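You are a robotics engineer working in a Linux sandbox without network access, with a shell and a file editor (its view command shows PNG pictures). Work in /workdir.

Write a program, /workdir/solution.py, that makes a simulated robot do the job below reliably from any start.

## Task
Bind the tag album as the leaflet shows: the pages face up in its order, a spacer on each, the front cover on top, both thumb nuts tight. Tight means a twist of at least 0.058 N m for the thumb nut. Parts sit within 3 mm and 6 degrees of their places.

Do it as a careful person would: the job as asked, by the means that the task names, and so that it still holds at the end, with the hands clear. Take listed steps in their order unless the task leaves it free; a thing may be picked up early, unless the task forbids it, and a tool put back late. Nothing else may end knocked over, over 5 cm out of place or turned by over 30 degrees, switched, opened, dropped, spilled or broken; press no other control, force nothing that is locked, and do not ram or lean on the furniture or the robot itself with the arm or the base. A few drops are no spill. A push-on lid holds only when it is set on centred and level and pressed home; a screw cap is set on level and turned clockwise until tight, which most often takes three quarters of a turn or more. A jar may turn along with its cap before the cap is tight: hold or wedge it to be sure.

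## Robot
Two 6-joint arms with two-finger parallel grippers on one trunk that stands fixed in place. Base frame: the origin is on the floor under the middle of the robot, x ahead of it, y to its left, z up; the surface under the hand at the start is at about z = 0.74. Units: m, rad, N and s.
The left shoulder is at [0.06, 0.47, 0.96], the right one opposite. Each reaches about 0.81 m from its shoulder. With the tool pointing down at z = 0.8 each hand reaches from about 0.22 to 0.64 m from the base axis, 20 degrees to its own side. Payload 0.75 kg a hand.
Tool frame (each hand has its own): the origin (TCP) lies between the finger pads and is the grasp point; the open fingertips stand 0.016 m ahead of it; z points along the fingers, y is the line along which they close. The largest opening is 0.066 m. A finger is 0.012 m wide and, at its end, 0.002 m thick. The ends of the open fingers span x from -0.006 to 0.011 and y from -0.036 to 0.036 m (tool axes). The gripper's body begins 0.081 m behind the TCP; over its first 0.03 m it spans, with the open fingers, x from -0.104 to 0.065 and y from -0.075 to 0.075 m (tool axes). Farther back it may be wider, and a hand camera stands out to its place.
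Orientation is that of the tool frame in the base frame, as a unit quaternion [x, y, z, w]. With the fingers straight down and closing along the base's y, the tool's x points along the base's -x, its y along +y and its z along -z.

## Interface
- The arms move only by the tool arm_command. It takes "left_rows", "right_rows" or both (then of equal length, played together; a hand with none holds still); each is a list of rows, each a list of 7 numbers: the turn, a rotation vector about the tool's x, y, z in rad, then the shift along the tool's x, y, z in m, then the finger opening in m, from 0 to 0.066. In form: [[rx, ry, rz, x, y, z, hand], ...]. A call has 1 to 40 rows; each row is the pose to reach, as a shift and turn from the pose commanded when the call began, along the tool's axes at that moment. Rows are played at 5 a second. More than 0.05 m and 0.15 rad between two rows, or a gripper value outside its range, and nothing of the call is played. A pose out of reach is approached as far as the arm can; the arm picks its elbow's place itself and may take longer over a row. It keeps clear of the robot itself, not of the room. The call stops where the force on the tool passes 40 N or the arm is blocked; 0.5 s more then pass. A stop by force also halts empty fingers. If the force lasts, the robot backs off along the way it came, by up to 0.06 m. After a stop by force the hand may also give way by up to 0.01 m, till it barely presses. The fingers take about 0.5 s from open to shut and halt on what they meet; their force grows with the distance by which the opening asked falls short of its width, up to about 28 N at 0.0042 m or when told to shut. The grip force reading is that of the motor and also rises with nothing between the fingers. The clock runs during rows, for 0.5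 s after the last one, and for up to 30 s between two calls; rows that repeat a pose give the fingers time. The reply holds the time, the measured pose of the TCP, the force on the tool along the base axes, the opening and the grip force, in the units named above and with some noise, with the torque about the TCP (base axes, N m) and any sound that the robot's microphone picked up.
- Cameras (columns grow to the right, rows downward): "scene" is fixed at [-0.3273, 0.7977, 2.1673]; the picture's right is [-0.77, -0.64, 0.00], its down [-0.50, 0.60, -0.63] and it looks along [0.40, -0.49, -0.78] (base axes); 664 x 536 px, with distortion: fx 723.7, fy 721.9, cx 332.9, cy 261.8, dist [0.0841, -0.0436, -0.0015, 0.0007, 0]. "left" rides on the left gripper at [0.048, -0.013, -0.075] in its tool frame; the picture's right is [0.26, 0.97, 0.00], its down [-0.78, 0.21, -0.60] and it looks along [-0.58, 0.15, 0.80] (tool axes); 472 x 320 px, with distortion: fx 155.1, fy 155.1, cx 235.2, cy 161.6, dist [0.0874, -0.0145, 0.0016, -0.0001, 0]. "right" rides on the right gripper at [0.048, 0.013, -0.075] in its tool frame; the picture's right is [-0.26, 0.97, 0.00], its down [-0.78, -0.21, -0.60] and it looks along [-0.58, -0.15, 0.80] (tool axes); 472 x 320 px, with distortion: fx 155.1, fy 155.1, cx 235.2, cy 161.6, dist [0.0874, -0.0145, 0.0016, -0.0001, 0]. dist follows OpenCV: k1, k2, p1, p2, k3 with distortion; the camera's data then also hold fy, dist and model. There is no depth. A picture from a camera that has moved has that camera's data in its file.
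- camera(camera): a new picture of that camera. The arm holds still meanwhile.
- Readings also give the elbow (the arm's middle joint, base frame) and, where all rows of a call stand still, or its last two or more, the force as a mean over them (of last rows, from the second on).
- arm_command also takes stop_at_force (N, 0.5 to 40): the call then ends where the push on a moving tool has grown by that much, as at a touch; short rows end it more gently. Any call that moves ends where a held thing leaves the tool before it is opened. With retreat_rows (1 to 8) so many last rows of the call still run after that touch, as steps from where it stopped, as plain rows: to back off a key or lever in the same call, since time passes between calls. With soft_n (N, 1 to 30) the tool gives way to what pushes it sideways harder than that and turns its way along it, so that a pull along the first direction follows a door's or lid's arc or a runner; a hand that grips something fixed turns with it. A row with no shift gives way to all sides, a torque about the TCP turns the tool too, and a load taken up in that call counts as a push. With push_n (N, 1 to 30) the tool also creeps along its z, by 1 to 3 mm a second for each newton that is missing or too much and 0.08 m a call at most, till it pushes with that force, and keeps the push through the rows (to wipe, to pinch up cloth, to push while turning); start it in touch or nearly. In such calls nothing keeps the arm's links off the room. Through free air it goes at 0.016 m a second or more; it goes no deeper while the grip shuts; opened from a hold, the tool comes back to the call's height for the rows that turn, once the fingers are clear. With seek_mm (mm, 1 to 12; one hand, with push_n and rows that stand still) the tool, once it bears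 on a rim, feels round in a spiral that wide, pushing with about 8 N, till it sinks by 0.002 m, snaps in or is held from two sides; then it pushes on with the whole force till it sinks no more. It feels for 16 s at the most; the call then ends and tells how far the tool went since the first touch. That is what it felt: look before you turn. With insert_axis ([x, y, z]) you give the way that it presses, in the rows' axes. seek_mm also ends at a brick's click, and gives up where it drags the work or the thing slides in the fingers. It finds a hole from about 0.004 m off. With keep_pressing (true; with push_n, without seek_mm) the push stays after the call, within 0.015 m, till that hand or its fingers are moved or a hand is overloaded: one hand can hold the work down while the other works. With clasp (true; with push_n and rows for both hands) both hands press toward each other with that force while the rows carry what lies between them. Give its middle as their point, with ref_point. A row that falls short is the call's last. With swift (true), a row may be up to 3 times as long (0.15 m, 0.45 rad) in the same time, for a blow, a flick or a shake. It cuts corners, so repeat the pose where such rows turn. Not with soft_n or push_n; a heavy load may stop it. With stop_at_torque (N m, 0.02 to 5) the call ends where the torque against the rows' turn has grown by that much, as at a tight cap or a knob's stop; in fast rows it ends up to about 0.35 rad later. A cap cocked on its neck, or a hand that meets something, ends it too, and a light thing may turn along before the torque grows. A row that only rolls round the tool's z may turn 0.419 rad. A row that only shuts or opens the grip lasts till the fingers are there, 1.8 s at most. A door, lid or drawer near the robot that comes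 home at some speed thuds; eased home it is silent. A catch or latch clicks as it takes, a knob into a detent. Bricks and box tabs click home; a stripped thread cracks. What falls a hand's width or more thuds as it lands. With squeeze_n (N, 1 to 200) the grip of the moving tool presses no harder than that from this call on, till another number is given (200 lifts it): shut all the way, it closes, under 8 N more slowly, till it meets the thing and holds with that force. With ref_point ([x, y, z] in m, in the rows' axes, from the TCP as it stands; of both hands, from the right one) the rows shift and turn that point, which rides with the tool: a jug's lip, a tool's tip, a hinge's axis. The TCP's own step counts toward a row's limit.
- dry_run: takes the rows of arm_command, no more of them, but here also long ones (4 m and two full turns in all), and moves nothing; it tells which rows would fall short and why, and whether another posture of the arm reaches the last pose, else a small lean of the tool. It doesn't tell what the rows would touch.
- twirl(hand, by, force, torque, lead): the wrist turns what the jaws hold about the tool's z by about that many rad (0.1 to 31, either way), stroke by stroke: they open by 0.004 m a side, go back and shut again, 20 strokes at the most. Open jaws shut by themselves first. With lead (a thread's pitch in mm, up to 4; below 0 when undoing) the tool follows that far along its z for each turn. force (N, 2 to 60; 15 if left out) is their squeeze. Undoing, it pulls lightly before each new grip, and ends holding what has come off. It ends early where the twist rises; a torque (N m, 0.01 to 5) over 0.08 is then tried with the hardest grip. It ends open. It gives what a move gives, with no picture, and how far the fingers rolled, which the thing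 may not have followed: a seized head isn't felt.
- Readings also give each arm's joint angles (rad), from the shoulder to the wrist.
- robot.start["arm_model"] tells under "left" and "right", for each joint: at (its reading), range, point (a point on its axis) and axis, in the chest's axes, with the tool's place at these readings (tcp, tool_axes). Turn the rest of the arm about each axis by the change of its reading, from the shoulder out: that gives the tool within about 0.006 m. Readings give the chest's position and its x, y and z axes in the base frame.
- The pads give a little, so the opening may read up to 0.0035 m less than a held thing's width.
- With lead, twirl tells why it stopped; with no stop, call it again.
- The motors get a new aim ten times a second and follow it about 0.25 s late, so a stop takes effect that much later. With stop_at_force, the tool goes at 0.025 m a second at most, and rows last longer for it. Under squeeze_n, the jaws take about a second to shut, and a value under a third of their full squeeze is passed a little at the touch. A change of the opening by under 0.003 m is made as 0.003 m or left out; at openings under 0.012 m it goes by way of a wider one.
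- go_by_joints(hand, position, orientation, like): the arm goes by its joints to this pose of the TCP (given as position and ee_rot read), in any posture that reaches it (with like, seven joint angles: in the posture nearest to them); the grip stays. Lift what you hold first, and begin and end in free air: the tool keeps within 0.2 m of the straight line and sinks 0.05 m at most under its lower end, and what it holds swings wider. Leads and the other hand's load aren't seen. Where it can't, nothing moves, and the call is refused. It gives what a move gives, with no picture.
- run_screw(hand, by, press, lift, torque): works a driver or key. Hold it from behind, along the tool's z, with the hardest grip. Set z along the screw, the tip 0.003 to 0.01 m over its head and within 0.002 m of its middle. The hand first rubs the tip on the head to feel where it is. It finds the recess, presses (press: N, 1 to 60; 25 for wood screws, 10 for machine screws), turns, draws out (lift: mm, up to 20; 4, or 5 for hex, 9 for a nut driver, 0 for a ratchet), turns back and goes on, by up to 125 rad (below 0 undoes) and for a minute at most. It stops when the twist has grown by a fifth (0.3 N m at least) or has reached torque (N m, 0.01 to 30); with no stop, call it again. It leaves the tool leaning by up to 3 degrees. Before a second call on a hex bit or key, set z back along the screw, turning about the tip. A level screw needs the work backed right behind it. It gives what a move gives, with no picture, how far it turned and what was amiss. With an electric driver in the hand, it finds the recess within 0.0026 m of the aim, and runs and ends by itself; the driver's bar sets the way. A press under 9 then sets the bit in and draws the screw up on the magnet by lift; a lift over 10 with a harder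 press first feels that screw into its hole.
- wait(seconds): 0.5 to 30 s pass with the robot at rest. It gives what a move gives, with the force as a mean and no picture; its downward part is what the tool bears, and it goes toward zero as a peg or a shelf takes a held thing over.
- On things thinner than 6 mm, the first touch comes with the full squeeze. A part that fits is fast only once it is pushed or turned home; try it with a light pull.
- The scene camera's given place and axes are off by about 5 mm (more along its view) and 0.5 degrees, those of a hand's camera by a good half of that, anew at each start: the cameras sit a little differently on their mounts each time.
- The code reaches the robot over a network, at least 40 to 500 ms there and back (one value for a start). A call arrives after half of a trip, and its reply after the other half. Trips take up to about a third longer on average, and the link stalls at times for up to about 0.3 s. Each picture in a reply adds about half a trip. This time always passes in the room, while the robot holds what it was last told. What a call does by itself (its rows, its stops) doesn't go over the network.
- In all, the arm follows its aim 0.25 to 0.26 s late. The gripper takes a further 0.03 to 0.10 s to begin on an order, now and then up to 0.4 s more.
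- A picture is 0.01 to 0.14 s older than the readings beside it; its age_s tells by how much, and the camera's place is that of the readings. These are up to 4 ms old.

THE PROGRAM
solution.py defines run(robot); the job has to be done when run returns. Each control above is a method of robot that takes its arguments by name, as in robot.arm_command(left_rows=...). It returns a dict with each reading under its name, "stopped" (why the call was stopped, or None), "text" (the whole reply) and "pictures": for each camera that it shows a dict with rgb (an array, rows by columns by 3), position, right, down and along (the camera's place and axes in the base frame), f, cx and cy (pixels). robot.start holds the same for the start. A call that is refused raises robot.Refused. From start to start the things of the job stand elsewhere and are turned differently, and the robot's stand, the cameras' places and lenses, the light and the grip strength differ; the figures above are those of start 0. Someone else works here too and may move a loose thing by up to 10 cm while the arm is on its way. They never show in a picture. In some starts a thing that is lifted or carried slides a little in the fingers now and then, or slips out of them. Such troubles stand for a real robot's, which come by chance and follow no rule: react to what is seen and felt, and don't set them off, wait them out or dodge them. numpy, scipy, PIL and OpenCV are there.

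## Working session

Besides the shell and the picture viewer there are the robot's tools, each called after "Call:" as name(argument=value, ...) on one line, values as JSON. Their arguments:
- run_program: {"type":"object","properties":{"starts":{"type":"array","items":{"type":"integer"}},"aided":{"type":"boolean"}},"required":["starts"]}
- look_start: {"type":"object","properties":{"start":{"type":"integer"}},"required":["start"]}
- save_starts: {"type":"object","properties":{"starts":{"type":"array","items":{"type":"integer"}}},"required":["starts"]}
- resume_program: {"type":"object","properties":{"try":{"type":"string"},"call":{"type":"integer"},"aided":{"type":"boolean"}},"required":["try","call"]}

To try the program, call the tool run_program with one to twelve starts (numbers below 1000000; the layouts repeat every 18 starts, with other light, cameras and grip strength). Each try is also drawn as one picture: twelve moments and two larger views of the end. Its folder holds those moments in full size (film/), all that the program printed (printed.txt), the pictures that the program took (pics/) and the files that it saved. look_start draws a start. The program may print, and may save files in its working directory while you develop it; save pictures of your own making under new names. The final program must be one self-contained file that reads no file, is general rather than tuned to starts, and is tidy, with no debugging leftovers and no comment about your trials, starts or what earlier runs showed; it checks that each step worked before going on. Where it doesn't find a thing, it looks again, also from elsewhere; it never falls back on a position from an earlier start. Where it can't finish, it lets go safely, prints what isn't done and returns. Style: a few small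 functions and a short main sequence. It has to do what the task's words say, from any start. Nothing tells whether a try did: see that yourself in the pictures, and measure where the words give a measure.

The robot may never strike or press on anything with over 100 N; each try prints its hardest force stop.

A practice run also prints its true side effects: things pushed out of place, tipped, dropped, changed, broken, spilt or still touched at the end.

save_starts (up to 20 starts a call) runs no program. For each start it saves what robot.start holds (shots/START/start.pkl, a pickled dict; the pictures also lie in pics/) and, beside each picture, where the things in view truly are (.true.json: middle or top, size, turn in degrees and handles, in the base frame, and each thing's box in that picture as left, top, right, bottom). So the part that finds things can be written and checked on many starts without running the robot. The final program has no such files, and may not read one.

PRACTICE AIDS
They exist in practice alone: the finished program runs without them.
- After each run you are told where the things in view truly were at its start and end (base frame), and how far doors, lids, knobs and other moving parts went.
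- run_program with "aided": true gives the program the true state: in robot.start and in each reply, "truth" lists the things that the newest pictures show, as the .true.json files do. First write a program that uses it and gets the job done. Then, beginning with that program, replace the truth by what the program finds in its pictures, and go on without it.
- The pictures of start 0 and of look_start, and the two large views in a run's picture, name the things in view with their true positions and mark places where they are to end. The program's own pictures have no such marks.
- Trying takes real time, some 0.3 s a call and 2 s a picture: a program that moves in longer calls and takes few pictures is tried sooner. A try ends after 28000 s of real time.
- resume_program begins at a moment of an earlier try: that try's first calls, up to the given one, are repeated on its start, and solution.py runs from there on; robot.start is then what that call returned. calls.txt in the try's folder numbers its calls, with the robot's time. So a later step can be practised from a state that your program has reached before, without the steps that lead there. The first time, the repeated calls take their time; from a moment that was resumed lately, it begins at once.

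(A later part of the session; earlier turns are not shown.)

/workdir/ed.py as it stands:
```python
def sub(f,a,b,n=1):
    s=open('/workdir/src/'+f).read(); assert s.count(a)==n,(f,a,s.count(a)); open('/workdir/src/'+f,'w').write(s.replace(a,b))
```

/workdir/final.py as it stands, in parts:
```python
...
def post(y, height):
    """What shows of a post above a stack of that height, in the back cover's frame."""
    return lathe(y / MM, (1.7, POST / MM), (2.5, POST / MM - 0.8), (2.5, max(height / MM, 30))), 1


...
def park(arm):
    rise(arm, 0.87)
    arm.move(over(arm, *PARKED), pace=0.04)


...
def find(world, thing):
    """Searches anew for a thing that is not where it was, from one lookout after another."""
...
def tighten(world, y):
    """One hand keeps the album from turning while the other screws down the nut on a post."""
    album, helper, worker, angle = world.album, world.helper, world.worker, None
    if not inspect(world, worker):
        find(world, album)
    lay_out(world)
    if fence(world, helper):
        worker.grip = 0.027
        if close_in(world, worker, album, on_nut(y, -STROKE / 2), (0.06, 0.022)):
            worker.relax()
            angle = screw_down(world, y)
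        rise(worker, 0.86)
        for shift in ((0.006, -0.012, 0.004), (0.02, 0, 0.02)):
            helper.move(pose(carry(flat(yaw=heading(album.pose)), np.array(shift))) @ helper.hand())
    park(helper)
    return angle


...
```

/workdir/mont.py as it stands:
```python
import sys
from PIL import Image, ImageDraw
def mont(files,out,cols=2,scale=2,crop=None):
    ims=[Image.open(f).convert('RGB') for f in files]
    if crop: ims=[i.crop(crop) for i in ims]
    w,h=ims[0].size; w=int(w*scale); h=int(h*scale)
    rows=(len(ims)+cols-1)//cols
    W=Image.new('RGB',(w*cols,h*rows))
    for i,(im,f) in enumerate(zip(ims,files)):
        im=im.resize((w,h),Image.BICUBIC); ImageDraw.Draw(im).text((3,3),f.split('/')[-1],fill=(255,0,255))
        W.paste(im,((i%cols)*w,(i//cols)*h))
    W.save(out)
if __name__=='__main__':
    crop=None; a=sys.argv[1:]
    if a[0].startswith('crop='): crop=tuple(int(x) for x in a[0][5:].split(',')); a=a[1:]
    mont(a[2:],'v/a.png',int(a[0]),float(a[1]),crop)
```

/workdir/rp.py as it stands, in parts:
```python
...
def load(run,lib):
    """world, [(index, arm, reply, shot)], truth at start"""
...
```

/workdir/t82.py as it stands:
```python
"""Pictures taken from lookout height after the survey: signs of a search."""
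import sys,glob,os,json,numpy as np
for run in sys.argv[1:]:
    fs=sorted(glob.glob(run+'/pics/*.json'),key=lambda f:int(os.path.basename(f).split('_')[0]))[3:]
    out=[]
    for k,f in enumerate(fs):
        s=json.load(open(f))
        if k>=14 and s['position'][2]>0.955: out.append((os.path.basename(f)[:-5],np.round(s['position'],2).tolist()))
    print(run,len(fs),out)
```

Call:
run_program(starts=[800,801,802,803,804,805,806,807,808,809])

```text
start 800: the program ran to its end; ended at 2384 s after 1611 calls; force stops 0; side effects: none; picture: runs/065_start800/film.png
truly, at the start (base frame, m): back cover middle [0.519, -0.009, 0.767], turned -76.0 degrees; album page middle [0.577, 0.288, 0.76], turned -88.0 degrees; spine spacer middle [0.382, 0.151, 0.758], turned -88.0 degrees; album page middle [0.375, -0.33, 0.76], turned -90.0 degrees; spine spacer middle [0.482, 0.154, 0.758], turned -88.0 degrees; album page middle [0.378, 0.281, 0.76], turned -88.0 degrees; spine spacer middle [0.582, 0.158, 0.758], turned -88.0 degrees; album page middle [0.475, -0.33, 0.76], turned -90.0 degrees; spine spacer middle [0.375, -0.2, 0.758], turned -90.0 degrees; album page middle [0.478, 0.284, 0.76], turned -88.0 degrees; spine spacer middle [0.475, -0.2, 0.758], turned -90.0 degrees; front cover middle [0.575, -0.33, 0.757], turned -90.0 degrees; thumb nut middle [0.55, -0.205, 0.755], turned 90.0 degrees; thumb nut middle [0.602, -0.205, 0.755], turned 90.0 degrees; page board middle [0.479, 0.249, 0.748], turned -88.0 degrees; cover board middle [0.475, -0.295, 0.748], turned -90.0 degrees
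truly, at the end (base frame, m): back cover middle [0.377, 0.038, 0.767], turned 61.0 degrees; album page middle [0.376, 0.038, 0.746], turned 62.0 degrees; album page middle [0.376, 0.038, 0.754], turned 62.0 degrees; album page middle [0.376, 0.038, 0.761], turned 62.0 degrees; album page middle [0.376, 0.038, 0.769], turned 62.0 degrees; album page middle [0.376, 0.038, 0.776], turned 62.0 degrees; front cover middle [0.376, 0.038, 0.781], turned 61.0 degrees; thumb nut middle [0.365, -0.02, 0.79], turned 3.0 degrees; thumb nut middle [0.335, -0.004, 0.79], turned -108.0 degrees; cover board middle [0.475, -0.295, 0.748], turned -90.0 degrees; page board middle [0.483, 0.258, 0.748], turned -89.0 degrees; tea towel middle [0.676, 0.517, 0.761], its own corners [[0.557, 0.588, 0.747], [0.557, 0.432, 0.759], [0.793, 0.446, 0.747], [0.793, 0.587, 0.747]], 32% lying open; linen tray middle [0.675, 0.515, 0.76], turned -90.0 degrees

start 801: the program ran to its end; ended at 2142 s after 1569 calls; force stops 0; side effects: none; picture: runs/065_start801/film.png
truly, at the start (base frame, m): back cover middle [0.423, -0.061, 0.767], turned -99.0 degrees; album page middle [0.507, 0.239, 0.76], turned -91.0 degrees; spine spacer middle [0.304, 0.113, 0.758], turned -91.0 degrees; album page middle [0.3, -0.385, 0.76], turned -87.0 degrees; spine spacer middle [0.404, 0.111, 0.758], turned -91.0 degrees; album page middle [0.307, 0.243, 0.76], turned -91.0 degrees; spine spacer middle [0.504, 0.109, 0.758], turned -91.0 degrees; album page middle [0.4, -0.38, 0.76], turned -87.0 degrees; spine spacer middle [0.293, -0.256, 0.758], turned -87.0 degrees; album page middle [0.407, 0.241, 0.76], turned -91.0 degrees; spine spacer middle [0.393, -0.25, 0.758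], turned -87.0 degrees; front cover middle [0.499, -0.375, 0.757], turned -87.0 degrees; thumb nut middle [0.468, -0.251, 0.755], turned 93.0 degrees; thumb nut middle [0.52, -0.249, 0.755], turned 93.0 degrees; cover board middle [0.398, -0.345, 0.748], turned -87.0 degrees; page board middle [0.406, 0.206, 0.748], turned -91.0 degrees
truly, at the end (base frame, m): back cover middle [0.281, -0.003, 0.767], turned 87.0 degrees; album page middle [0.28, -0.003, 0.746], turned 87.0 degrees; album page middle [0.279, -0.004, 0.754], turned 89.0 degrees; album page middle [0.279, -0.004, 0.761], turned 89.0 degrees; album page middle [0.278, -0.004, 0.769], turned 89.0 degrees; album page middle [0.281, -0.003, 0.776], turned 87.0 degrees; front cover middle [0.279, -0.003, 0.781], turned 88.0 degrees; thumb nut middle [0.261, -0.059, 0.79], turned -76.0 degrees; thumb nut middle [0.295, -0.061, 0.79], turned 109.0 degrees; cover board middle [0.398, -0.345, 0.748], turned -87.0 degrees; page board middle [0.406, 0.209, 0.748], turned -92.0 degrees; tea towel middle [0.576, 0.467, 0.761], its own corners [[0.457, 0.538, 0.747], [0.457, 0.382, 0.759], [0.693, 0.396, 0.747], [0.693, 0.537, 0.747]], 32% lying open; linen tray middle [0.575, 0.465, 0.76], turned -90.0 degrees; leaflet middle [0.712, -0.142, 0.873], turned -82.0 degrees

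start 802: the program ran to its end; ended at 2521 s after 1669 calls; force stops 0; side effects: none; picture: runs/065_start802/film.png
truly, at the start (base frame, m): back cover middle [0.507, 0.055, 0.767], turned -123.0 degrees; album page middle [0.592, 0.336, 0.76], turned -88.0 degrees; spine spacer middle [0.397, 0.199, 0.758], turned -88.0 degrees; album page middle [0.375, -0.28, 0.76], turned -90.0 degrees; spine spacer middle [0.496, 0.203, 0.758], turned -88.0 degrees; album page middle [0.392, 0.329, 0.76], turned -88.0 degrees; spine spacer middle [0.596, 0.206, 0.758], turned -88.0 degrees; album page middle [0.475, -0.28, 0.76], turned -90.0 degrees; spine spacer middle [0.375, -0.15, 0.758], turned -90.0 degrees; album page middle [0.492, 0.332, 0.76], turned -88.0 degrees; spine spacer middle [0.475, -0.15, 0.758], turned -90.0 degrees; front cover middle [0.575, -0.28, 0.757], turned -90.0 degrees; thumb nut middle [0.566, -0.143, 0.755], turned 25.0 degrees; thumb nut middle [0.618, -0.148, 0.755], turned -80.0 degrees; page board middle [0.493, 0.297, 0.748], turned -88.0 degrees; cover board middle [0.475, -0.245, 0.748], turned -90.0 degrees
truly, at the end (base frame, m): album page middle [0.354, 0.049, 0.746], turned 48.0 degrees; album page middle [0.354, 0.048, 0.754], turned 47.0 degrees; album page middle [0.354, 0.048, 0.761], turned 47.0 degrees; album page middle [0.354, 0.048, 0.769], turned 47.0 degrees; album page middle [0.355, 0.048, 0.776], turned 47.0 degrees; front cover middle [0.355, 0.048, 0.781], turned 46.0 degrees; thumb nut middle [0.328, -0.006, 0.79], turned -61.0 degrees; thumb nut middle [0.304, 0.018, 0.79], turned -121.0 degrees; page board middle [0.493, 0.297, 0.748], turned -88.0 degrees; cover board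 middle [0.475, -0.245, 0.748], turned -90.0 degrees; tea towel middle [0.676, 0.567, 0.761], its own corners [[0.557, 0.638, 0.747], [0.557, 0.482, 0.759], [0.793, 0.496, 0.747], [0.793, 0.637, 0.747]], 32% lying open; linen tray middle [0.675, 0.565, 0.76], turned -90.0 degrees

start 803: the program ran to its end; ended at 1991 s after 1518 calls; force stops 0; side effects: none; picture: runs/065_start803/film.png
truly, at the start (base frame, m): back cover middle [0.383, 0.011, 0.767], turned -100.0 degrees; album page middle [0.491, 0.297, 0.76], turned -87.0 degrees; spine spacer middle [0.297, 0.158, 0.758], turned -87.0 degrees; album page middle [0.28, -0.321, 0.76], turned -90.0 degrees; spine spacer middle [0.397, 0.162, 0.758], turned -87.0 degrees; album page middle [0.291, 0.287, 0.76], turned -87.0 degrees; spine spacer middle [0.497, 0.167, 0.758], turned -87.0 degrees; album page middle [0.38, -0.322, 0.76], turned -90.0 degrees; spine spacer middle [0.281, -0.191, 0.758], turned -90.0 degrees; album page middle [0.391, 0.292, 0.76], turned -87.0 degrees; spine spacer middle [0.381, -0.192, 0.758], turned -90.0 degrees; front cover middle [0.48, -0.322, 0.757], turned -90.0 degrees; thumb nut middle [0.456, -0.197, 0.755], turned 90.0 degrees; thumb nut middle [0.511, -0.188, 0.755], turned -141.0 degrees; cover board middle [0.381, -0.287, 0.748], turned -90.0 degrees; page board middle [0.392, 0.257, 0.748], turned -87.0 degrees
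truly, at the end (base frame, m): back cover middle [0.32, 0.033, 0.767], turned 75.0 degrees; album page middle [0.32, 0.032, 0.746], turned 76.0 degrees; spine spacer middle [0.305, -0.023, 0.748], turned -104.0 degrees; album page middle [0.319, 0.033, 0.754], turned 76.0 degrees; spine spacer middle [0.304, -0.022, 0.763], turned -104.0 degrees; album page middle [0.319, 0.033, 0.761], turned 76.0 degrees; album page middle [0.318, 0.033, 0.769], turned 76.0 degrees; spine spacer middle [0.304, -0.022, 0.777], turned 75.0 degrees; album page middle [0.32, 0.033, 0.776], turned 75.0 degrees; spine spacer middle [0.305, -0.023, 0.755], turned 76.0 degrees; front cover middle [0.319, 0.033, 0.781], turned 75.0 degrees; thumb nut middle [0.321, -0.026, 0.79], turned 42.0 degrees; thumb nut middle [0.289, -0.018, 0.79], turned 34.0 degrees; cover board middle [0.381, -0.287, 0.748], turned -90.0 degrees; page board middle [0.392, 0.258, 0.748], turned -88.0 degrees; tea towel middle [0.576, 0.517, 0.761], its own corners [[0.457, 0.588, 0.747], [0.457, 0.432, 0.759], [0.693, 0.446, 0.747], [0.693, 0.587, 0.747]], 32% lying open

start 804: the program ran to its end; ended at 2273 s after 1525 calls; force stops 0; side effects: none; picture: runs/065_start804/film.png
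truly, at the start (base frame, m): back cover middle [0.403, 0.025, 0.767], turned -22.0 degrees; album page middle [0.541, 0.34, 0.76], turned -95.0 degrees; spine spacer middle [0.331, 0.228, 0.758], turned -95.0 degrees; album page middle [0.344, -0.274, 0.76], turned -93.0 degrees; spine spacer middle [0.431, 0.219, 0.758], turned -95.0 degrees; album page middle [0.342, 0.357, 0.76], turned -95.0 degrees; spine spacer middle [0.53, 0.211, 0.758], turned -95.0 degrees; album page middle [0.443, -0.28, 0.76], turned -93.0 degrees; spine spacer middle [0.352, -0.144, 0.758], turned -93.0 degrees; album page middle [0.442, 0.349, 0.76], turned -95.0 degrees; spine spacer middle [0.451, -0.15, 0.758], turned -93.0 degrees; front cover middle [0.543, -0.286, 0.757], turned -93.0 degrees; thumb nut middle [0.526, -0.16, 0.755], turned 87.0 degrees; thumb nut middle [0.593, -0.144, 0.755], turned -90.0 degrees; cover board middle [0.446, -0.245, 0.748], turned -93.0 degrees; page board middle [0.439, 0.314, 0.748], turned -95.0 degrees
truly, at the end (base frame, m): back cover middle [0.323, 0.05, 0.767], turned 68.0 degrees; album page middle [0.323, 0.049, 0.746], turned 68.0 degrees; album page middle [0.322, 0.051, 0.754], turned 69.0 degrees; album page middle [0.322, 0.051, 0.761], turned 69.0 degrees; album page middle [0.321, 0.051, 0.769], turned 69.0 degrees; album page middle [0.323, 0.051, 0.776], turned 69.0 degrees; front cover middle [0.323, 0.051, 0.782], turned 67.0 degrees; thumb nut middle [0.318, -0.009, 0.79], turned 21.0 degrees; thumb nut middle [0.286, 0.004, 0.79], turned -64.0 degrees; page board middle [0.439, 0.314, 0.748], turned -95.0 degrees; cover board middle [0.446, -0.245, 0.748], turned -94.0 degrees; tea towel middle [0.625, 0.567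, 0.761], its own corners [[0.507, 0.638, 0.747], [0.507, 0.482, 0.759], [0.743, 0.496, 0.747], [0.742, 0.637, 0.747]], 32% lying open; linen tray middle [0.625, 0.565, 0.76], turned -90.0 degrees

start 805: the program ran to its end; ended at 2289 s after 1719 calls; force stops 0; side effects: none; picture: runs/065_start805/film.png
truly, at the start (base frame, m): back cover middle [0.488, -0.025, 0.767], turned 173.0 degrees; album page middle [0.526, 0.291, 0.76], turned -91.0 degrees; spine spacer middle [0.323, 0.166, 0.758], turned -91.0 degrees; album page middle [0.325, -0.33, 0.76], turned -90.0 degrees; spine spacer middle [0.423, 0.163, 0.758], turned -91.0 degrees; album page middle [0.326, 0.296, 0.76], turned -91.0 degrees; spine spacer middle [0.523, 0.161, 0.758], turned -91.0 degrees; album page middle [0.425, -0.33, 0.76], turned -90.0 degrees; spine spacer middle [0.325, -0.2, 0.758], turned -90.0 degrees; album page middle [0.426, 0.293, 0.76], turned -91.0 degrees; spine spacer middle [0.425, -0.2, 0.758], turned -90.0 degrees; front cover middle [0.525, -0.33, 0.757], turned -90.0 degrees; thumb nut middle [0.516, -0.191, 0.755], turned 89.0 degrees; thumb nut middle [0.552, -0.205, 0.755], turned 90.0 degrees; cover board middle [0.425, -0.295, 0.748], turned -90.0 degrees; page board middle [0.425, 0.258, 0.748], turned -91.0 degrees
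truly, at the end (base frame, m): back cover middle [0.326, 0.033, 0.767], turned 55.0 degrees; album page middle [0.325, 0.033, 0.746], turned 56.0 degrees; spine spacer middle [0.294, -0.014, 0.748], turned -124.0 degrees; album page middle [0.325, 0.034, 0.754], turned 56.0 degrees; spine spacer middle [0.294, -0.014, 0.763], turned -123.0 degrees; album page middle [0.325, 0.034, 0.761], turned 57.0 degrees; spine spacer middle [0.294, -0.013, 0.777], turned -125.0 degrees; album page middle [0.324, 0.034, 0.769], turned 57.0 degrees; spine spacer middle [0.294, -0.014, 0.77], turned 55.0 degrees; album page middle [0.325, 0.034, 0.776], turned 56.0 degrees; spine spacer middle [0.293, -0.014, 0.755], turned 56.0 degrees; front cover middle [0.326, 0.033, 0.781], turned 55.0 degrees; thumb nut middle [0.28, -0.004, 0.79], turned -129.0 degrees; thumb nut middle [0.308, -0.024, 0.79], turned 14.0 degrees; cover board middle [0.425, -0.295, 0.748], turned -90.0 degrees; page board middle [0.425, 0.258, 0.748], turned -91.0 degrees

start 806: the program ran to its end; ended at 2002 s after 1490 calls; force stops 0; side effects: none; picture: runs/065_start806/film.png
truly, at the start (base frame, m): back cover middle [0.486, 0.064, 0.767], turned -108.0 degrees; album page middle [0.528, 0.343, 0.76], turned -87.0 degrees; spine spacer middle [0.336, 0.202, 0.758], turned -87.0 degrees; album page middle [0.345, -0.283, 0.76], turned -84.0 degrees; spine spacer middle [0.436, 0.208, 0.758], turned -87.0 degrees; album page middle [0.329, 0.332, 0.76], turned -87.0 degrees; spine spacer middle [0.536, 0.214, 0.758], turned -87.0 degrees; album page middle [0.445, -0.273, 0.76], turned -84.0 degrees; spine spacer middle [0.332, -0.154, 0.758], turned -84.0 degrees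; album page middle [0.429, 0.338, 0.76], turned -87.0 degrees; spine spacer middle [0.431, -0.143, 0.758], turned -84.0 degrees; front cover middle [0.544, -0.262, 0.757], turned -84.0 degrees; thumb nut middle [0.527, -0.15, 0.755], turned -73.0 degrees; thumb nut middle [0.558, -0.135, 0.755], turned 96.0 degrees; page board middle [0.431, 0.303, 0.748], turned -87.0 degrees; cover board middle [0.441, -0.238, 0.748], turned -84.0 degrees
truly, at the end (base frame, m): album page middle [0.315, 0.044, 0.746], turned 82.0 degrees; album page middle [0.313, 0.045, 0.761], turned 84.0 degrees; album page middle [0.313, 0.045, 0.769], turned 84.0 degrees; album page middle [0.313, 0.046, 0.776], turned 83.0 degrees; front cover middle [0.314, 0.046, 0.782], turned 83.0 degrees; thumb nut middle [0.29, -0.009, 0.79], turned -32.0 degrees; thumb nut middle [0.324, -0.014, 0.79], turned 150.0 degrees; page board middle [0.431, 0.303, 0.748], turned -87.0 degrees; cover board middle [0.441, -0.238, 0.748], turned -84.0 degrees; tea towel middle [0.626, 0.567, 0.761], its own corners [[0.507, 0.638, 0.747], [0.507, 0.482, 0.759], [0.743, 0.496, 0.747], [0.743, 0.637, 0.747]], 32% lying open; linen tray middle [0.625, 0.565, 0.76], turned -90.0 degrees

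start 807: the program ran to its end; ended at 2512 s after 1659 calls; force stops 0; side effects: none; picture: runs/065_start807/film.png
truly, at the start (base frame, m): back cover middle [0.533, -0.037, 0.767], turned 54.0 degrees; album page middle [0.598, 0.273, 0.76], turned -99.0 degrees; spine spacer middle [0.38, 0.175, 0.758], turned -99.0 degrees; album page middle [0.375, -0.33, 0.76], turned -90.0 degrees; spine spacer middle [0.479, 0.16, 0.758], turned -99.0 degrees; album page middle [0.4, 0.303, 0.76], turned -99.0 degrees; spine spacer middle [0.578, 0.144, 0.758], turned -99.0 degrees; album page middle [0.475, -0.33, 0.76], turned -90.0 degrees; spine spacer middle [0.375, -0.2, 0.758], turned -90.0 degrees; album page middle [0.499, 0.288, 0.76], turned -99.0 degrees; spine spacer middle [0.475, -0.2, 0.758], turned -90.0 degrees; front cover middle [0.575, -0.33, 0.757], turned -90.0 degrees; thumb nut middle [0.55, -0.205, 0.755], turned 90.0 degrees; thumb nut middle [0.602, -0.205, 0.755], turned 90.0 degrees; page board middle [0.493, 0.254, 0.748], turned -99.0 degrees; cover board middle [0.475, -0.295, 0.748], turned -90.0 degrees
truly, at the end (base frame, m): back cover middle [0.376, 0.041, 0.767], turned 58.0 degrees; album page middle [0.376, 0.041, 0.746], turned 59.0 degrees; album page middle [0.375, 0.041, 0.754], turned 60.0 degrees; album page middle [0.375, 0.041, 0.761], turned 59.0 degrees; album page middle [0.375, 0.042, 0.769], turned 60.0 degrees; album page middle [0.375, 0.042, 0.776], turned 59.0 degrees; front cover middle [0.377, 0.041, 0.781], turned 57.0 degrees; thumb nut middle [0.332, 0.001, 0.79], turned -105.0 degrees; thumb nut middle [0.361, -0.016, 0.79], turned 47.0 degrees; cover board middle [0.475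, -0.295, 0.748], turned -90.0 degrees; page board middle [0.493, 0.254, 0.748], turned -99.0 degrees; tea towel middle [0.676, 0.517, 0.761], its own corners [[0.557, 0.588, 0.747], [0.557, 0.432, 0.759], [0.793, 0.446, 0.747], [0.793, 0.587, 0.747]], 32% lying open; linen tray middle [0.675, 0.515, 0.76], turned -90.0 degrees

start 808: the program ran to its end; ended at 2193 s after 1616 calls; force stops 0; side effects: none; picture: runs/065_start808/film.png
truly, at the start (base frame, m): back cover middle [0.504, 0.061, 0.767], turned 65.0 degrees; album page middle [0.574, 0.337, 0.76], turned -87.0 degrees; spine spacer middle [0.381, 0.196, 0.758], turned -87.0 degrees; album page middle [0.388, -0.274, 0.76], turned -93.0 degrees; spine spacer middle [0.481, 0.202, 0.758], turned -87.0 degrees; album page middle [0.374, 0.326, 0.76], turned -87.0 degrees; spine spacer middle [0.581, 0.208, 0.758], turned -87.0 degrees; album page middle [0.488, -0.279, 0.76], turned -93.0 degrees; spine spacer middle [0.395, -0.144, 0.758], turned -93.0 degrees; album page middle [0.474, 0.332, 0.76], turned -87.0 degrees; spine spacer middle [0.495, -0.15, 0.758], turned -93.0 degrees; front cover middle [0.588, -0.284, 0.757], turned -93.0 degrees; thumb nut middle [0.559, -0.147, 0.755], turned -122.0 degrees; thumb nut middle [0.602, -0.167, 0.755], turned -33.0 degrees; page board middle [0.476, 0.297, 0.748], turned -87.0 degrees; cover board middle [0.49, -0.244, 0.748], turned -93.0 degrees
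truly, at the end (base frame, m): album page middle [0.36, 0.041, 0.746], turned 65.0 degrees; album page middle [0.36, 0.041, 0.761], turned 66.0 degrees; album page middle [0.36, 0.041, 0.769], turned 65.0 degrees; front cover middle [0.36, 0.041, 0.781], turned 64.0 degrees; thumb nut middle [0.351, -0.018, 0.79], turned 176.0 degrees; thumb nut middle [0.321, -0.003, 0.79], turned 123.0 degrees; page board middle [0.476, 0.297, 0.748], turned -87.0 degrees; cover board middle [0.49, -0.244, 0.748], turned -93.0 degrees; tea towel middle [0.676, 0.567, 0.761], its own corners [[0.557, 0.638, 0.747], [0.557, 0.482, 0.759], [0.793, 0.496, 0.747], [0.793, 0.637, 0.747]], 32% lying open; linen tray middle [0.675, 0.565, 0.76], turned -90.0 degrees

start 809: the program ran to its end; ended at 2681 s after 1543 calls; force stops 0; side effects: none; picture: runs/065_start809/film.png
truly, at the start (base frame, m): back cover middle [0.444, 0.0, 0.767], turned 96.0 degrees; album page middle [0.511, 0.362, 0.76], turned -77.0 degrees; spine spacer middle [0.347, 0.189, 0.758], turned -77.0 degrees; album page middle [0.34, -0.281, 0.76], turned -85.0 degrees; spine spacer middle [0.444, 0.212, 0.758], turned -77.0 degrees; album page middle [0.317, 0.316, 0.76], turned -77.0 degrees; spine spacer middle [0.541, 0.236, 0.758], turned -77.0 degrees; album page middle [0.439, -0.272, 0.76], turned -85.0 degrees; spine spacer middle [0.328, -0.152, 0.758], turned -85.0 degrees; album page middle [0.414, 0.339, 0.76], turned -77.0 degrees; spine spacer middle [0.428, -0.143, 0.758], turned -85.0 degrees; front cover middle [0.539, -0.263, 0.757], turned -85.0 degrees; thumb nut middle [0.503, -0.141, 0.755], turned 95.0 degrees; thumb nut middle [0.545, -0.156, 0.755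], turned 1.0 degrees; page board middle [0.422, 0.305, 0.748], turned -77.0 degrees; cover board middle [0.436, -0.238, 0.748], turned -85.0 degrees
truly, at the end (base frame, m): back cover middle [0.306, 0.011, 0.767], turned 88.0 degrees; album page middle [0.306, 0.011, 0.746], turned 89.0 degrees; album page middle [0.305, 0.011, 0.754], turned 89.0 degrees; album page middle [0.306, 0.011, 0.761], turned 89.0 degrees; album page middle [0.305, 0.011, 0.769], turned 90.0 degrees; album page middle [0.305, 0.011, 0.776], turned 88.0 degrees; front cover middle [0.305, 0.011, 0.781], turned 88.0 degrees; thumb nut middle [0.287, -0.045, 0.79], turned -75.0 degrees; thumb nut middle [0.321, -0.046, 0.79], turned 52.0 degrees; page board middle [0.422, 0.305, 0.748], turned -77.0 degrees; cover board middle [0.436, -0.238, 0.748], turned -85.0 degrees; tea towel middle [0.626, 0.567, 0.761], its own corners [[0.507, 0.638, 0.747], [0.507, 0.482, 0.759], [0.743, 0.496, 0.747], [0.743, 0.637, 0.747]], 32% lying open; linen tray middle [0.625, 0.565, 0.76], turned -90.0 degrees
Stopped: the thumb nuts do not stay tight. Not done: tightening the thumb nuts.
```

```bash
cd /workdir; python3 t82.py runs/065_*; cat runs/065_start80[0-8]/printed.txt; python3 - <<'E'
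import glob,os,json,numpy as np
fs=sorted(glob.glob('runs/065_start809/pics/*.json'),key=lambda f:int(os.path.basename(f).split('_')[0]))
print(' '.join(f"{os.path.basename(f)[:-5].replace('ight','').replace('eft','')}:{json.load(open(f))['position'][2]:.3f}" for f in fs[-95:]))
E
```

```text
runs/065_start800 192 []
runs/065_start801 185 []
runs/065_start802 204 [('1076_left', [0.28, 0.03, 0.98])]
runs/065_start803 176 []
runs/065_start804 188 [('198_right', [0.27, -0.16, 0.99])]
runs/065_start805 193 []
runs/065_start806 181 []
runs/065_start807 214 [('390_right', [0.37, -0.18, 0.98])]
runs/065_start808 196 []
runs/065_start809 197 [('1509_right', [0.31, -0.33, 1.0]), ('1520_right', [0.31, -0.33, 1.0]), ('1530_right', [0.31, -0.33, 1.0]), ('1540_right', [0.31, -0.33, 1.0]), ('1550_right', [0.31, -0.33, 1.0]), ('1560_right', [0.31, -0.33, 1.0]), ('1571_right', [0.31, -0.33, 1.0]), ('1581_right', [0.31, -0.33, 1.01]), ('1591_right', [0.31, -0.33, 1.0]), ('1601_right', [0.31, -0.33, 1.0])]
458_r:0.931 462_l:0.906 464_l:0.872 466_l:0.855 473_l:0.842 477_l:0.897 481_l:0.890 488_l:0.877 492_l:0.872 497_l:0.861 503_l:0.922 507_r:0.914 509_r:0.886 511_r:0.868 517_r:0.857 520_r:0.913 523_r:0.903 533_r:0.888 538_r:0.879 542_r:0.875 547_r:0.936 550_r:0.904 552_r:0.874 555_r:0.857 561_r:0.844 564_r:0.901 568_r:0.889 579_r:0.875 583_r:0.870 586_r:0.866 590_r:0.928 592_r:0.899 594_r:0.869 596_r:0.849 601_r:0.839 604_r:0.908 607_r:0.892 618_r:0.879 620_r:0.877 626_r:0.929 630_l:0.913 646_r:0.931 648_r:0.899 650_r:0.900 660_r:0.875 1004_r:0.899 1006_r:0.870 1008_r:0.854 1013_r:0.840 1016_r:0.909 1020_r:0.894 1030_r:0.883 1033_r:0.880 1040_r:0.934 1044_l:0.913 1056_r:0.932 1058_r:0.898 1068_r:0.877 1452_r:0.937 1457_l:0.915 1470_r:0.933 1472_r:0.898 1481_r:0.875 1501_r:0.938 1505_l:0.917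 1509_r:1.003 1511_r:0.926 1516_l:0.916 1520_r:1.004 1522_r:0.930 1526_l:0.917 1530_r:1.005 1532_r:0.930 1536_l:0.916 1540_r:1.004 1542_r:0.930 1546_l:0.916 1550_r:1.005 1552_r:0.930 1556_l:0.913 1560_r:1.004 1563_r:0.931 1567_l:0.917 1571_r:1.005 1573_r:0.930 1577_l:0.917 1581_r:1.006 1583_r:0.929 1587_l:0.917 1591_r:1.004 1593_r:0.929 1597_l:0.916 1601_r:1.003 1603_r:0.930 1607_l:0.917
```

View /workdir/runs/065_start809/film.png

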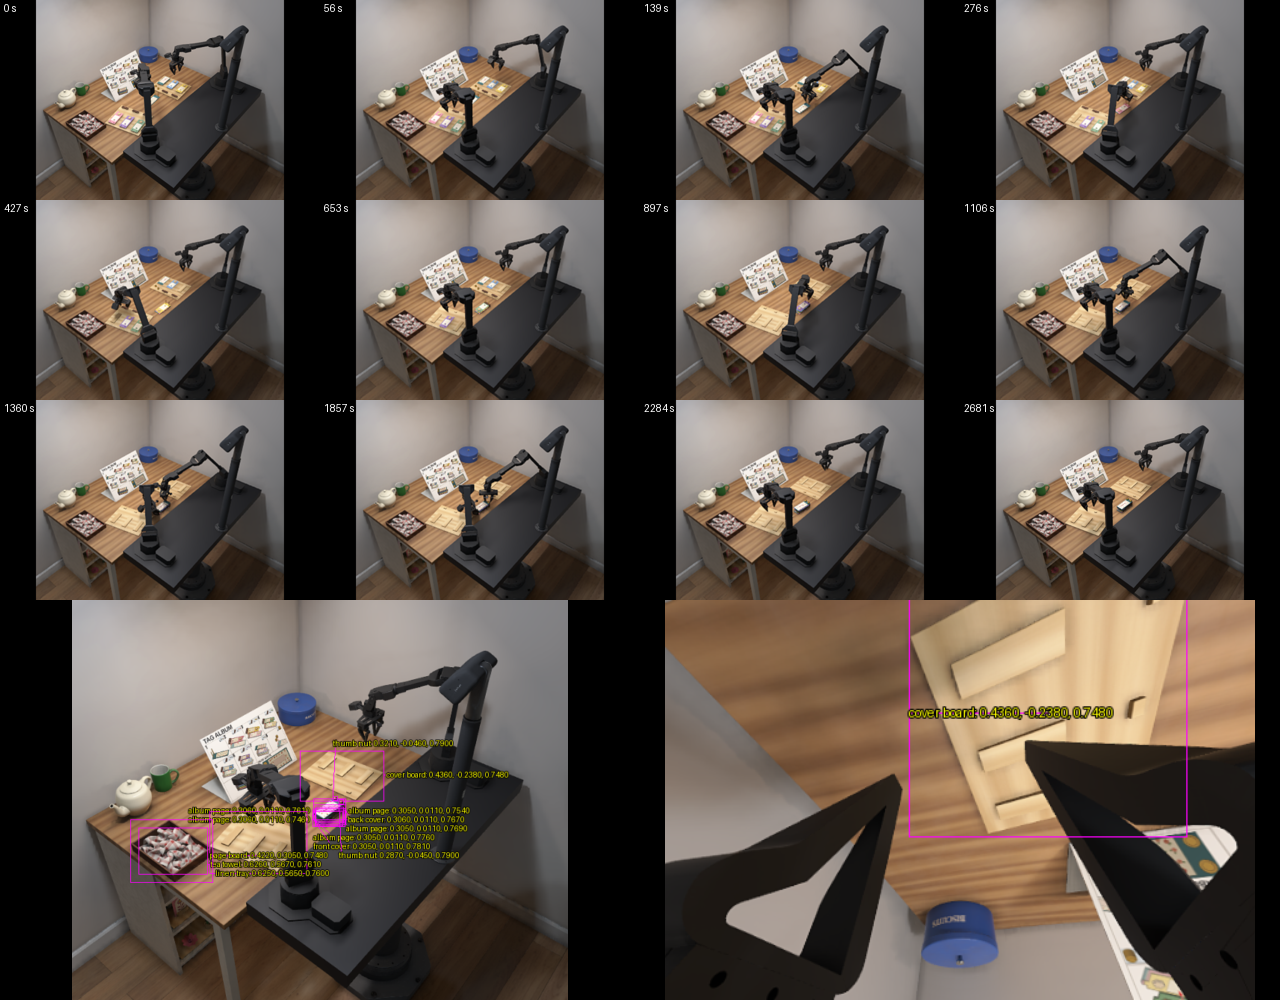

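```bash
cd /workdir && P=runs/065_start809/pics; Q=runs/065_start804/pics; R=runs/065_start807/pics; python3 mont.py 3 0.95 $P/1457_left.png $P/1505_left.png $P/1607_left.png $(ls $Q/*.png | sort -t/ -k4 -n | grep -B2 198_right) $(ls $R/*.png | sort -t/ -k4 -n | grep -B2 390_right); grep -n "" runs/065_start809/calls.txt | sed -n '1435,1450p'
```

```text
1435:1435 2374.1 s arm_command
1436:1436 2378.7 s arm_command
1437:1437 2379.1 s camera
1438:1438 2381.8 s arm_command
1439:1439 2386.4 s arm_command
1440:1440 2388.1 s arm_command
1441:1441 2388.5 s camera
1442:1442 2394.0 s arm_command
1443:1443 2394.5 s camera
1444:1444 2397.8 s arm_command
1445:1445 2403.4 s arm_command
1446:1446 2407.9 s arm_command
1447:1447 2408.2 s camera
1448:1448 2410.9 s arm_command
1449:1449 2415.5 s arm_command
1450:1450 2417.2 s arm_command
```

View /workdir/v/a.png

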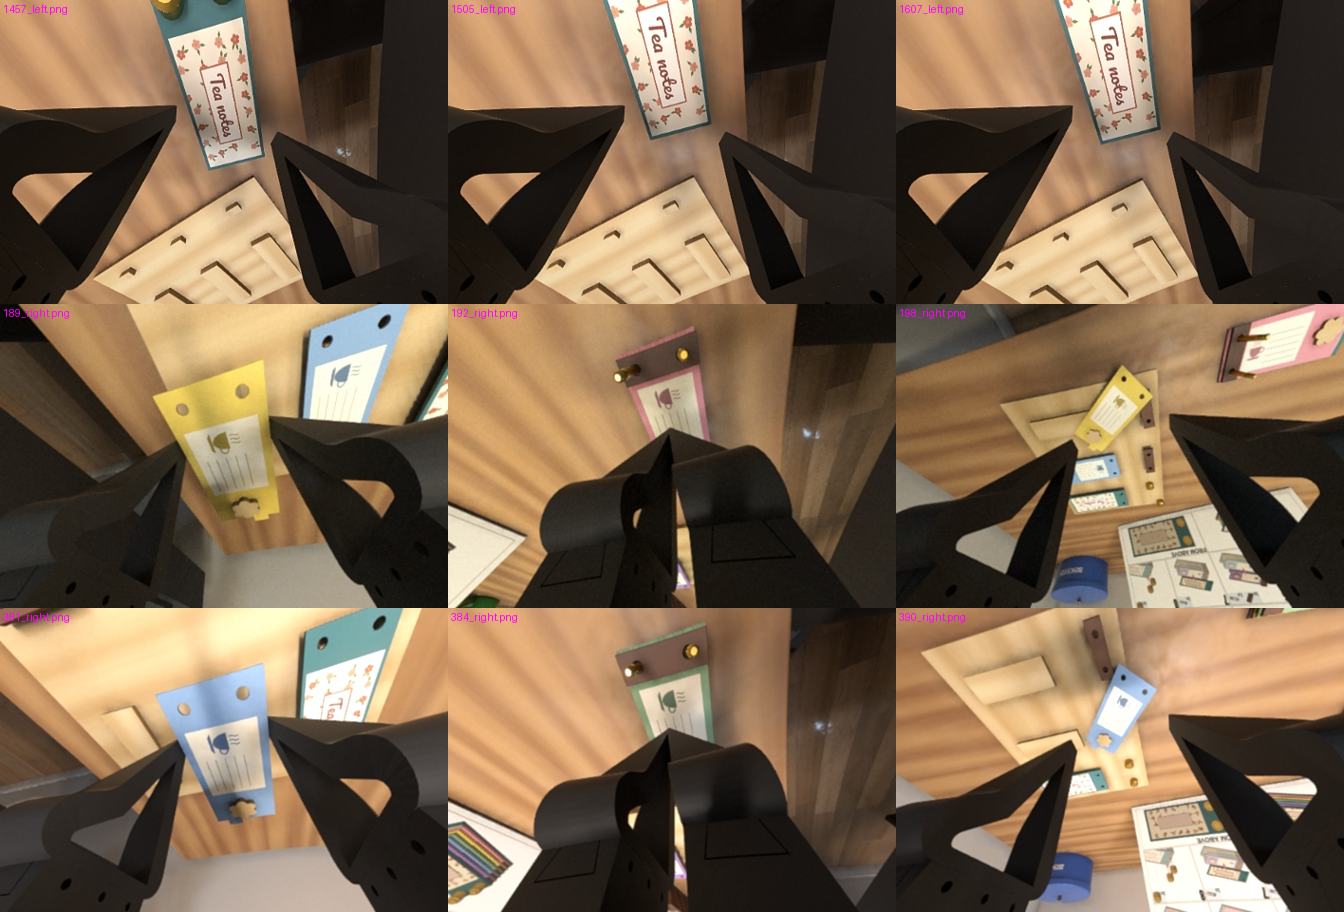

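```bash
cd /workdir && P=runs/065_start809/pics; python3 mont.py 3 0.95 $P/1452_right.png $P/1470_right.png $P/1481_right.png $P/1501_right.png $P/1511_right.png $P/1603_right.png; python3 - <<'E'
import json,numpy as np
for n in '1452_right 1457_left 1470_right 1481_right 1501_right 1505_left 1511_right 1516_left 1522_right 1603_right 1607_left'.split():
    s=json.load(open(f'runs/065_start809/pics/{n}.json')); print(n,np.round(s['position'],3),np.round(s['along'],2))
E
```

```text
1452_right [0.253 0.019 0.937] [ 0.45 -0.4  -0.8 ]
1457_left [0.307 0.033 0.915] [ 0.11  0.37 -0.92]
1470_right [0.3   0.027 0.933] [ 0.23 -0.56 -0.79]
1481_right [0.3   0.028 0.875] [ 0.22 -0.56 -0.8 ]
1501_right [0.28  0.014 0.938] [ 0.46 -0.39 -0.8 ]
1505_left [0.307 0.036 0.917] [ 0.08  0.38 -0.92]
1511_right [ 0.29  -0.03   0.926] [ 0.2   0.55 -0.81]
1516_left [0.308 0.032 0.916] [ 0.08  0.38 -0.92]
1522_right [ 0.293 -0.033  0.93 ] [ 0.2   0.56 -0.81]
1603_right [ 0.292 -0.031  0.93 ] [ 0.2   0.56 -0.81]
1607_left [0.309 0.031 0.918] [ 0.07  0.37 -0.92]
```

View /workdir/v/a.png

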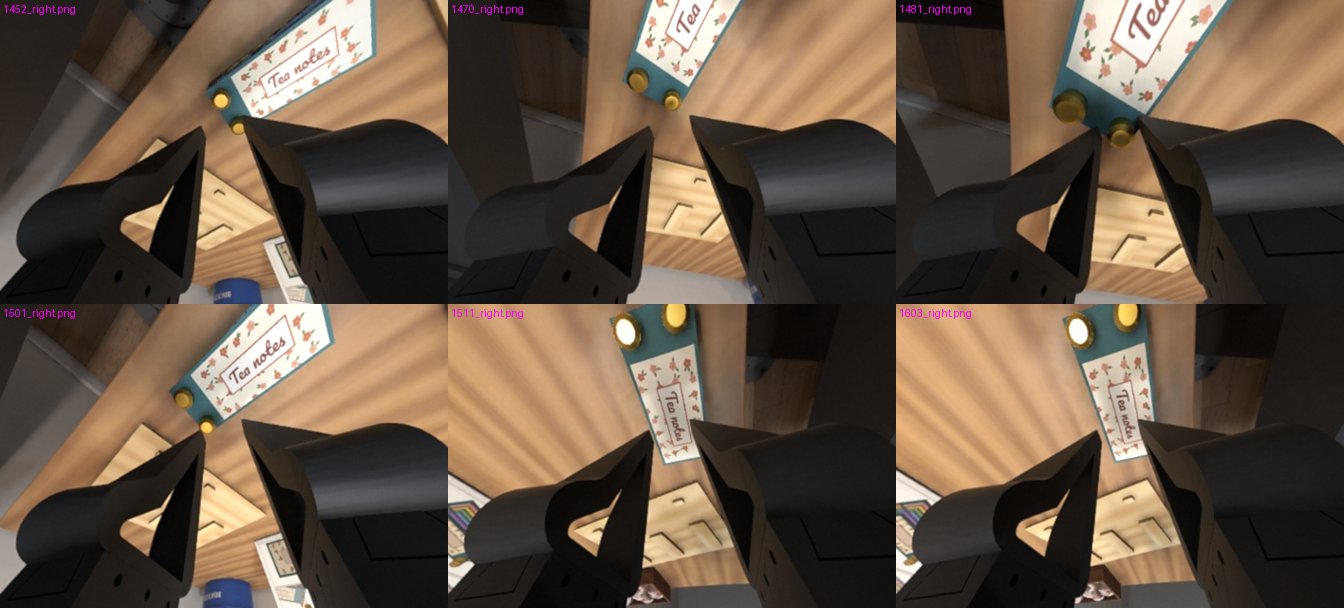

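```bash
cd /workdir && python3 - <<'E'
from ed import sub
sub('h_bind.py','''    park(helper)
    return angle
''','''    if angle is None:
        find(world, album)
    park(helper)
    return angle
''')
sub('h_bind.py','''"""One hand keeps the album from turning while the other screws down the nut on a post."""''','''"""One hand keeps the album from turning while the other screws down a nut. If that fails, the album is sought anew."""''')
E
sh mk.sh && python3 build.py && diff final_063.py final.py; cp final.py solution.py; cp final.py final_066.py; python3 -c "import solution; print(solution.run)"
```

```text
1285 lines
<function run at 0x7f6111ba8180>
Traceback (most recent call last):
  File "<stdin>", line 2, in <module>
  File "/workdir/ed.py", line 2, in sub
    s=open('/workdir/src/'+f).read(); assert s.count(a)==n,(f,a,s.count(a)); open('/workdir/src/'+f,'w').write(s.replace(a,b))
                                             ^^^^^^^^^^^^^
AssertionError: ('h_bind.py', '    park(helper)\n    return angle\n', 0)
```

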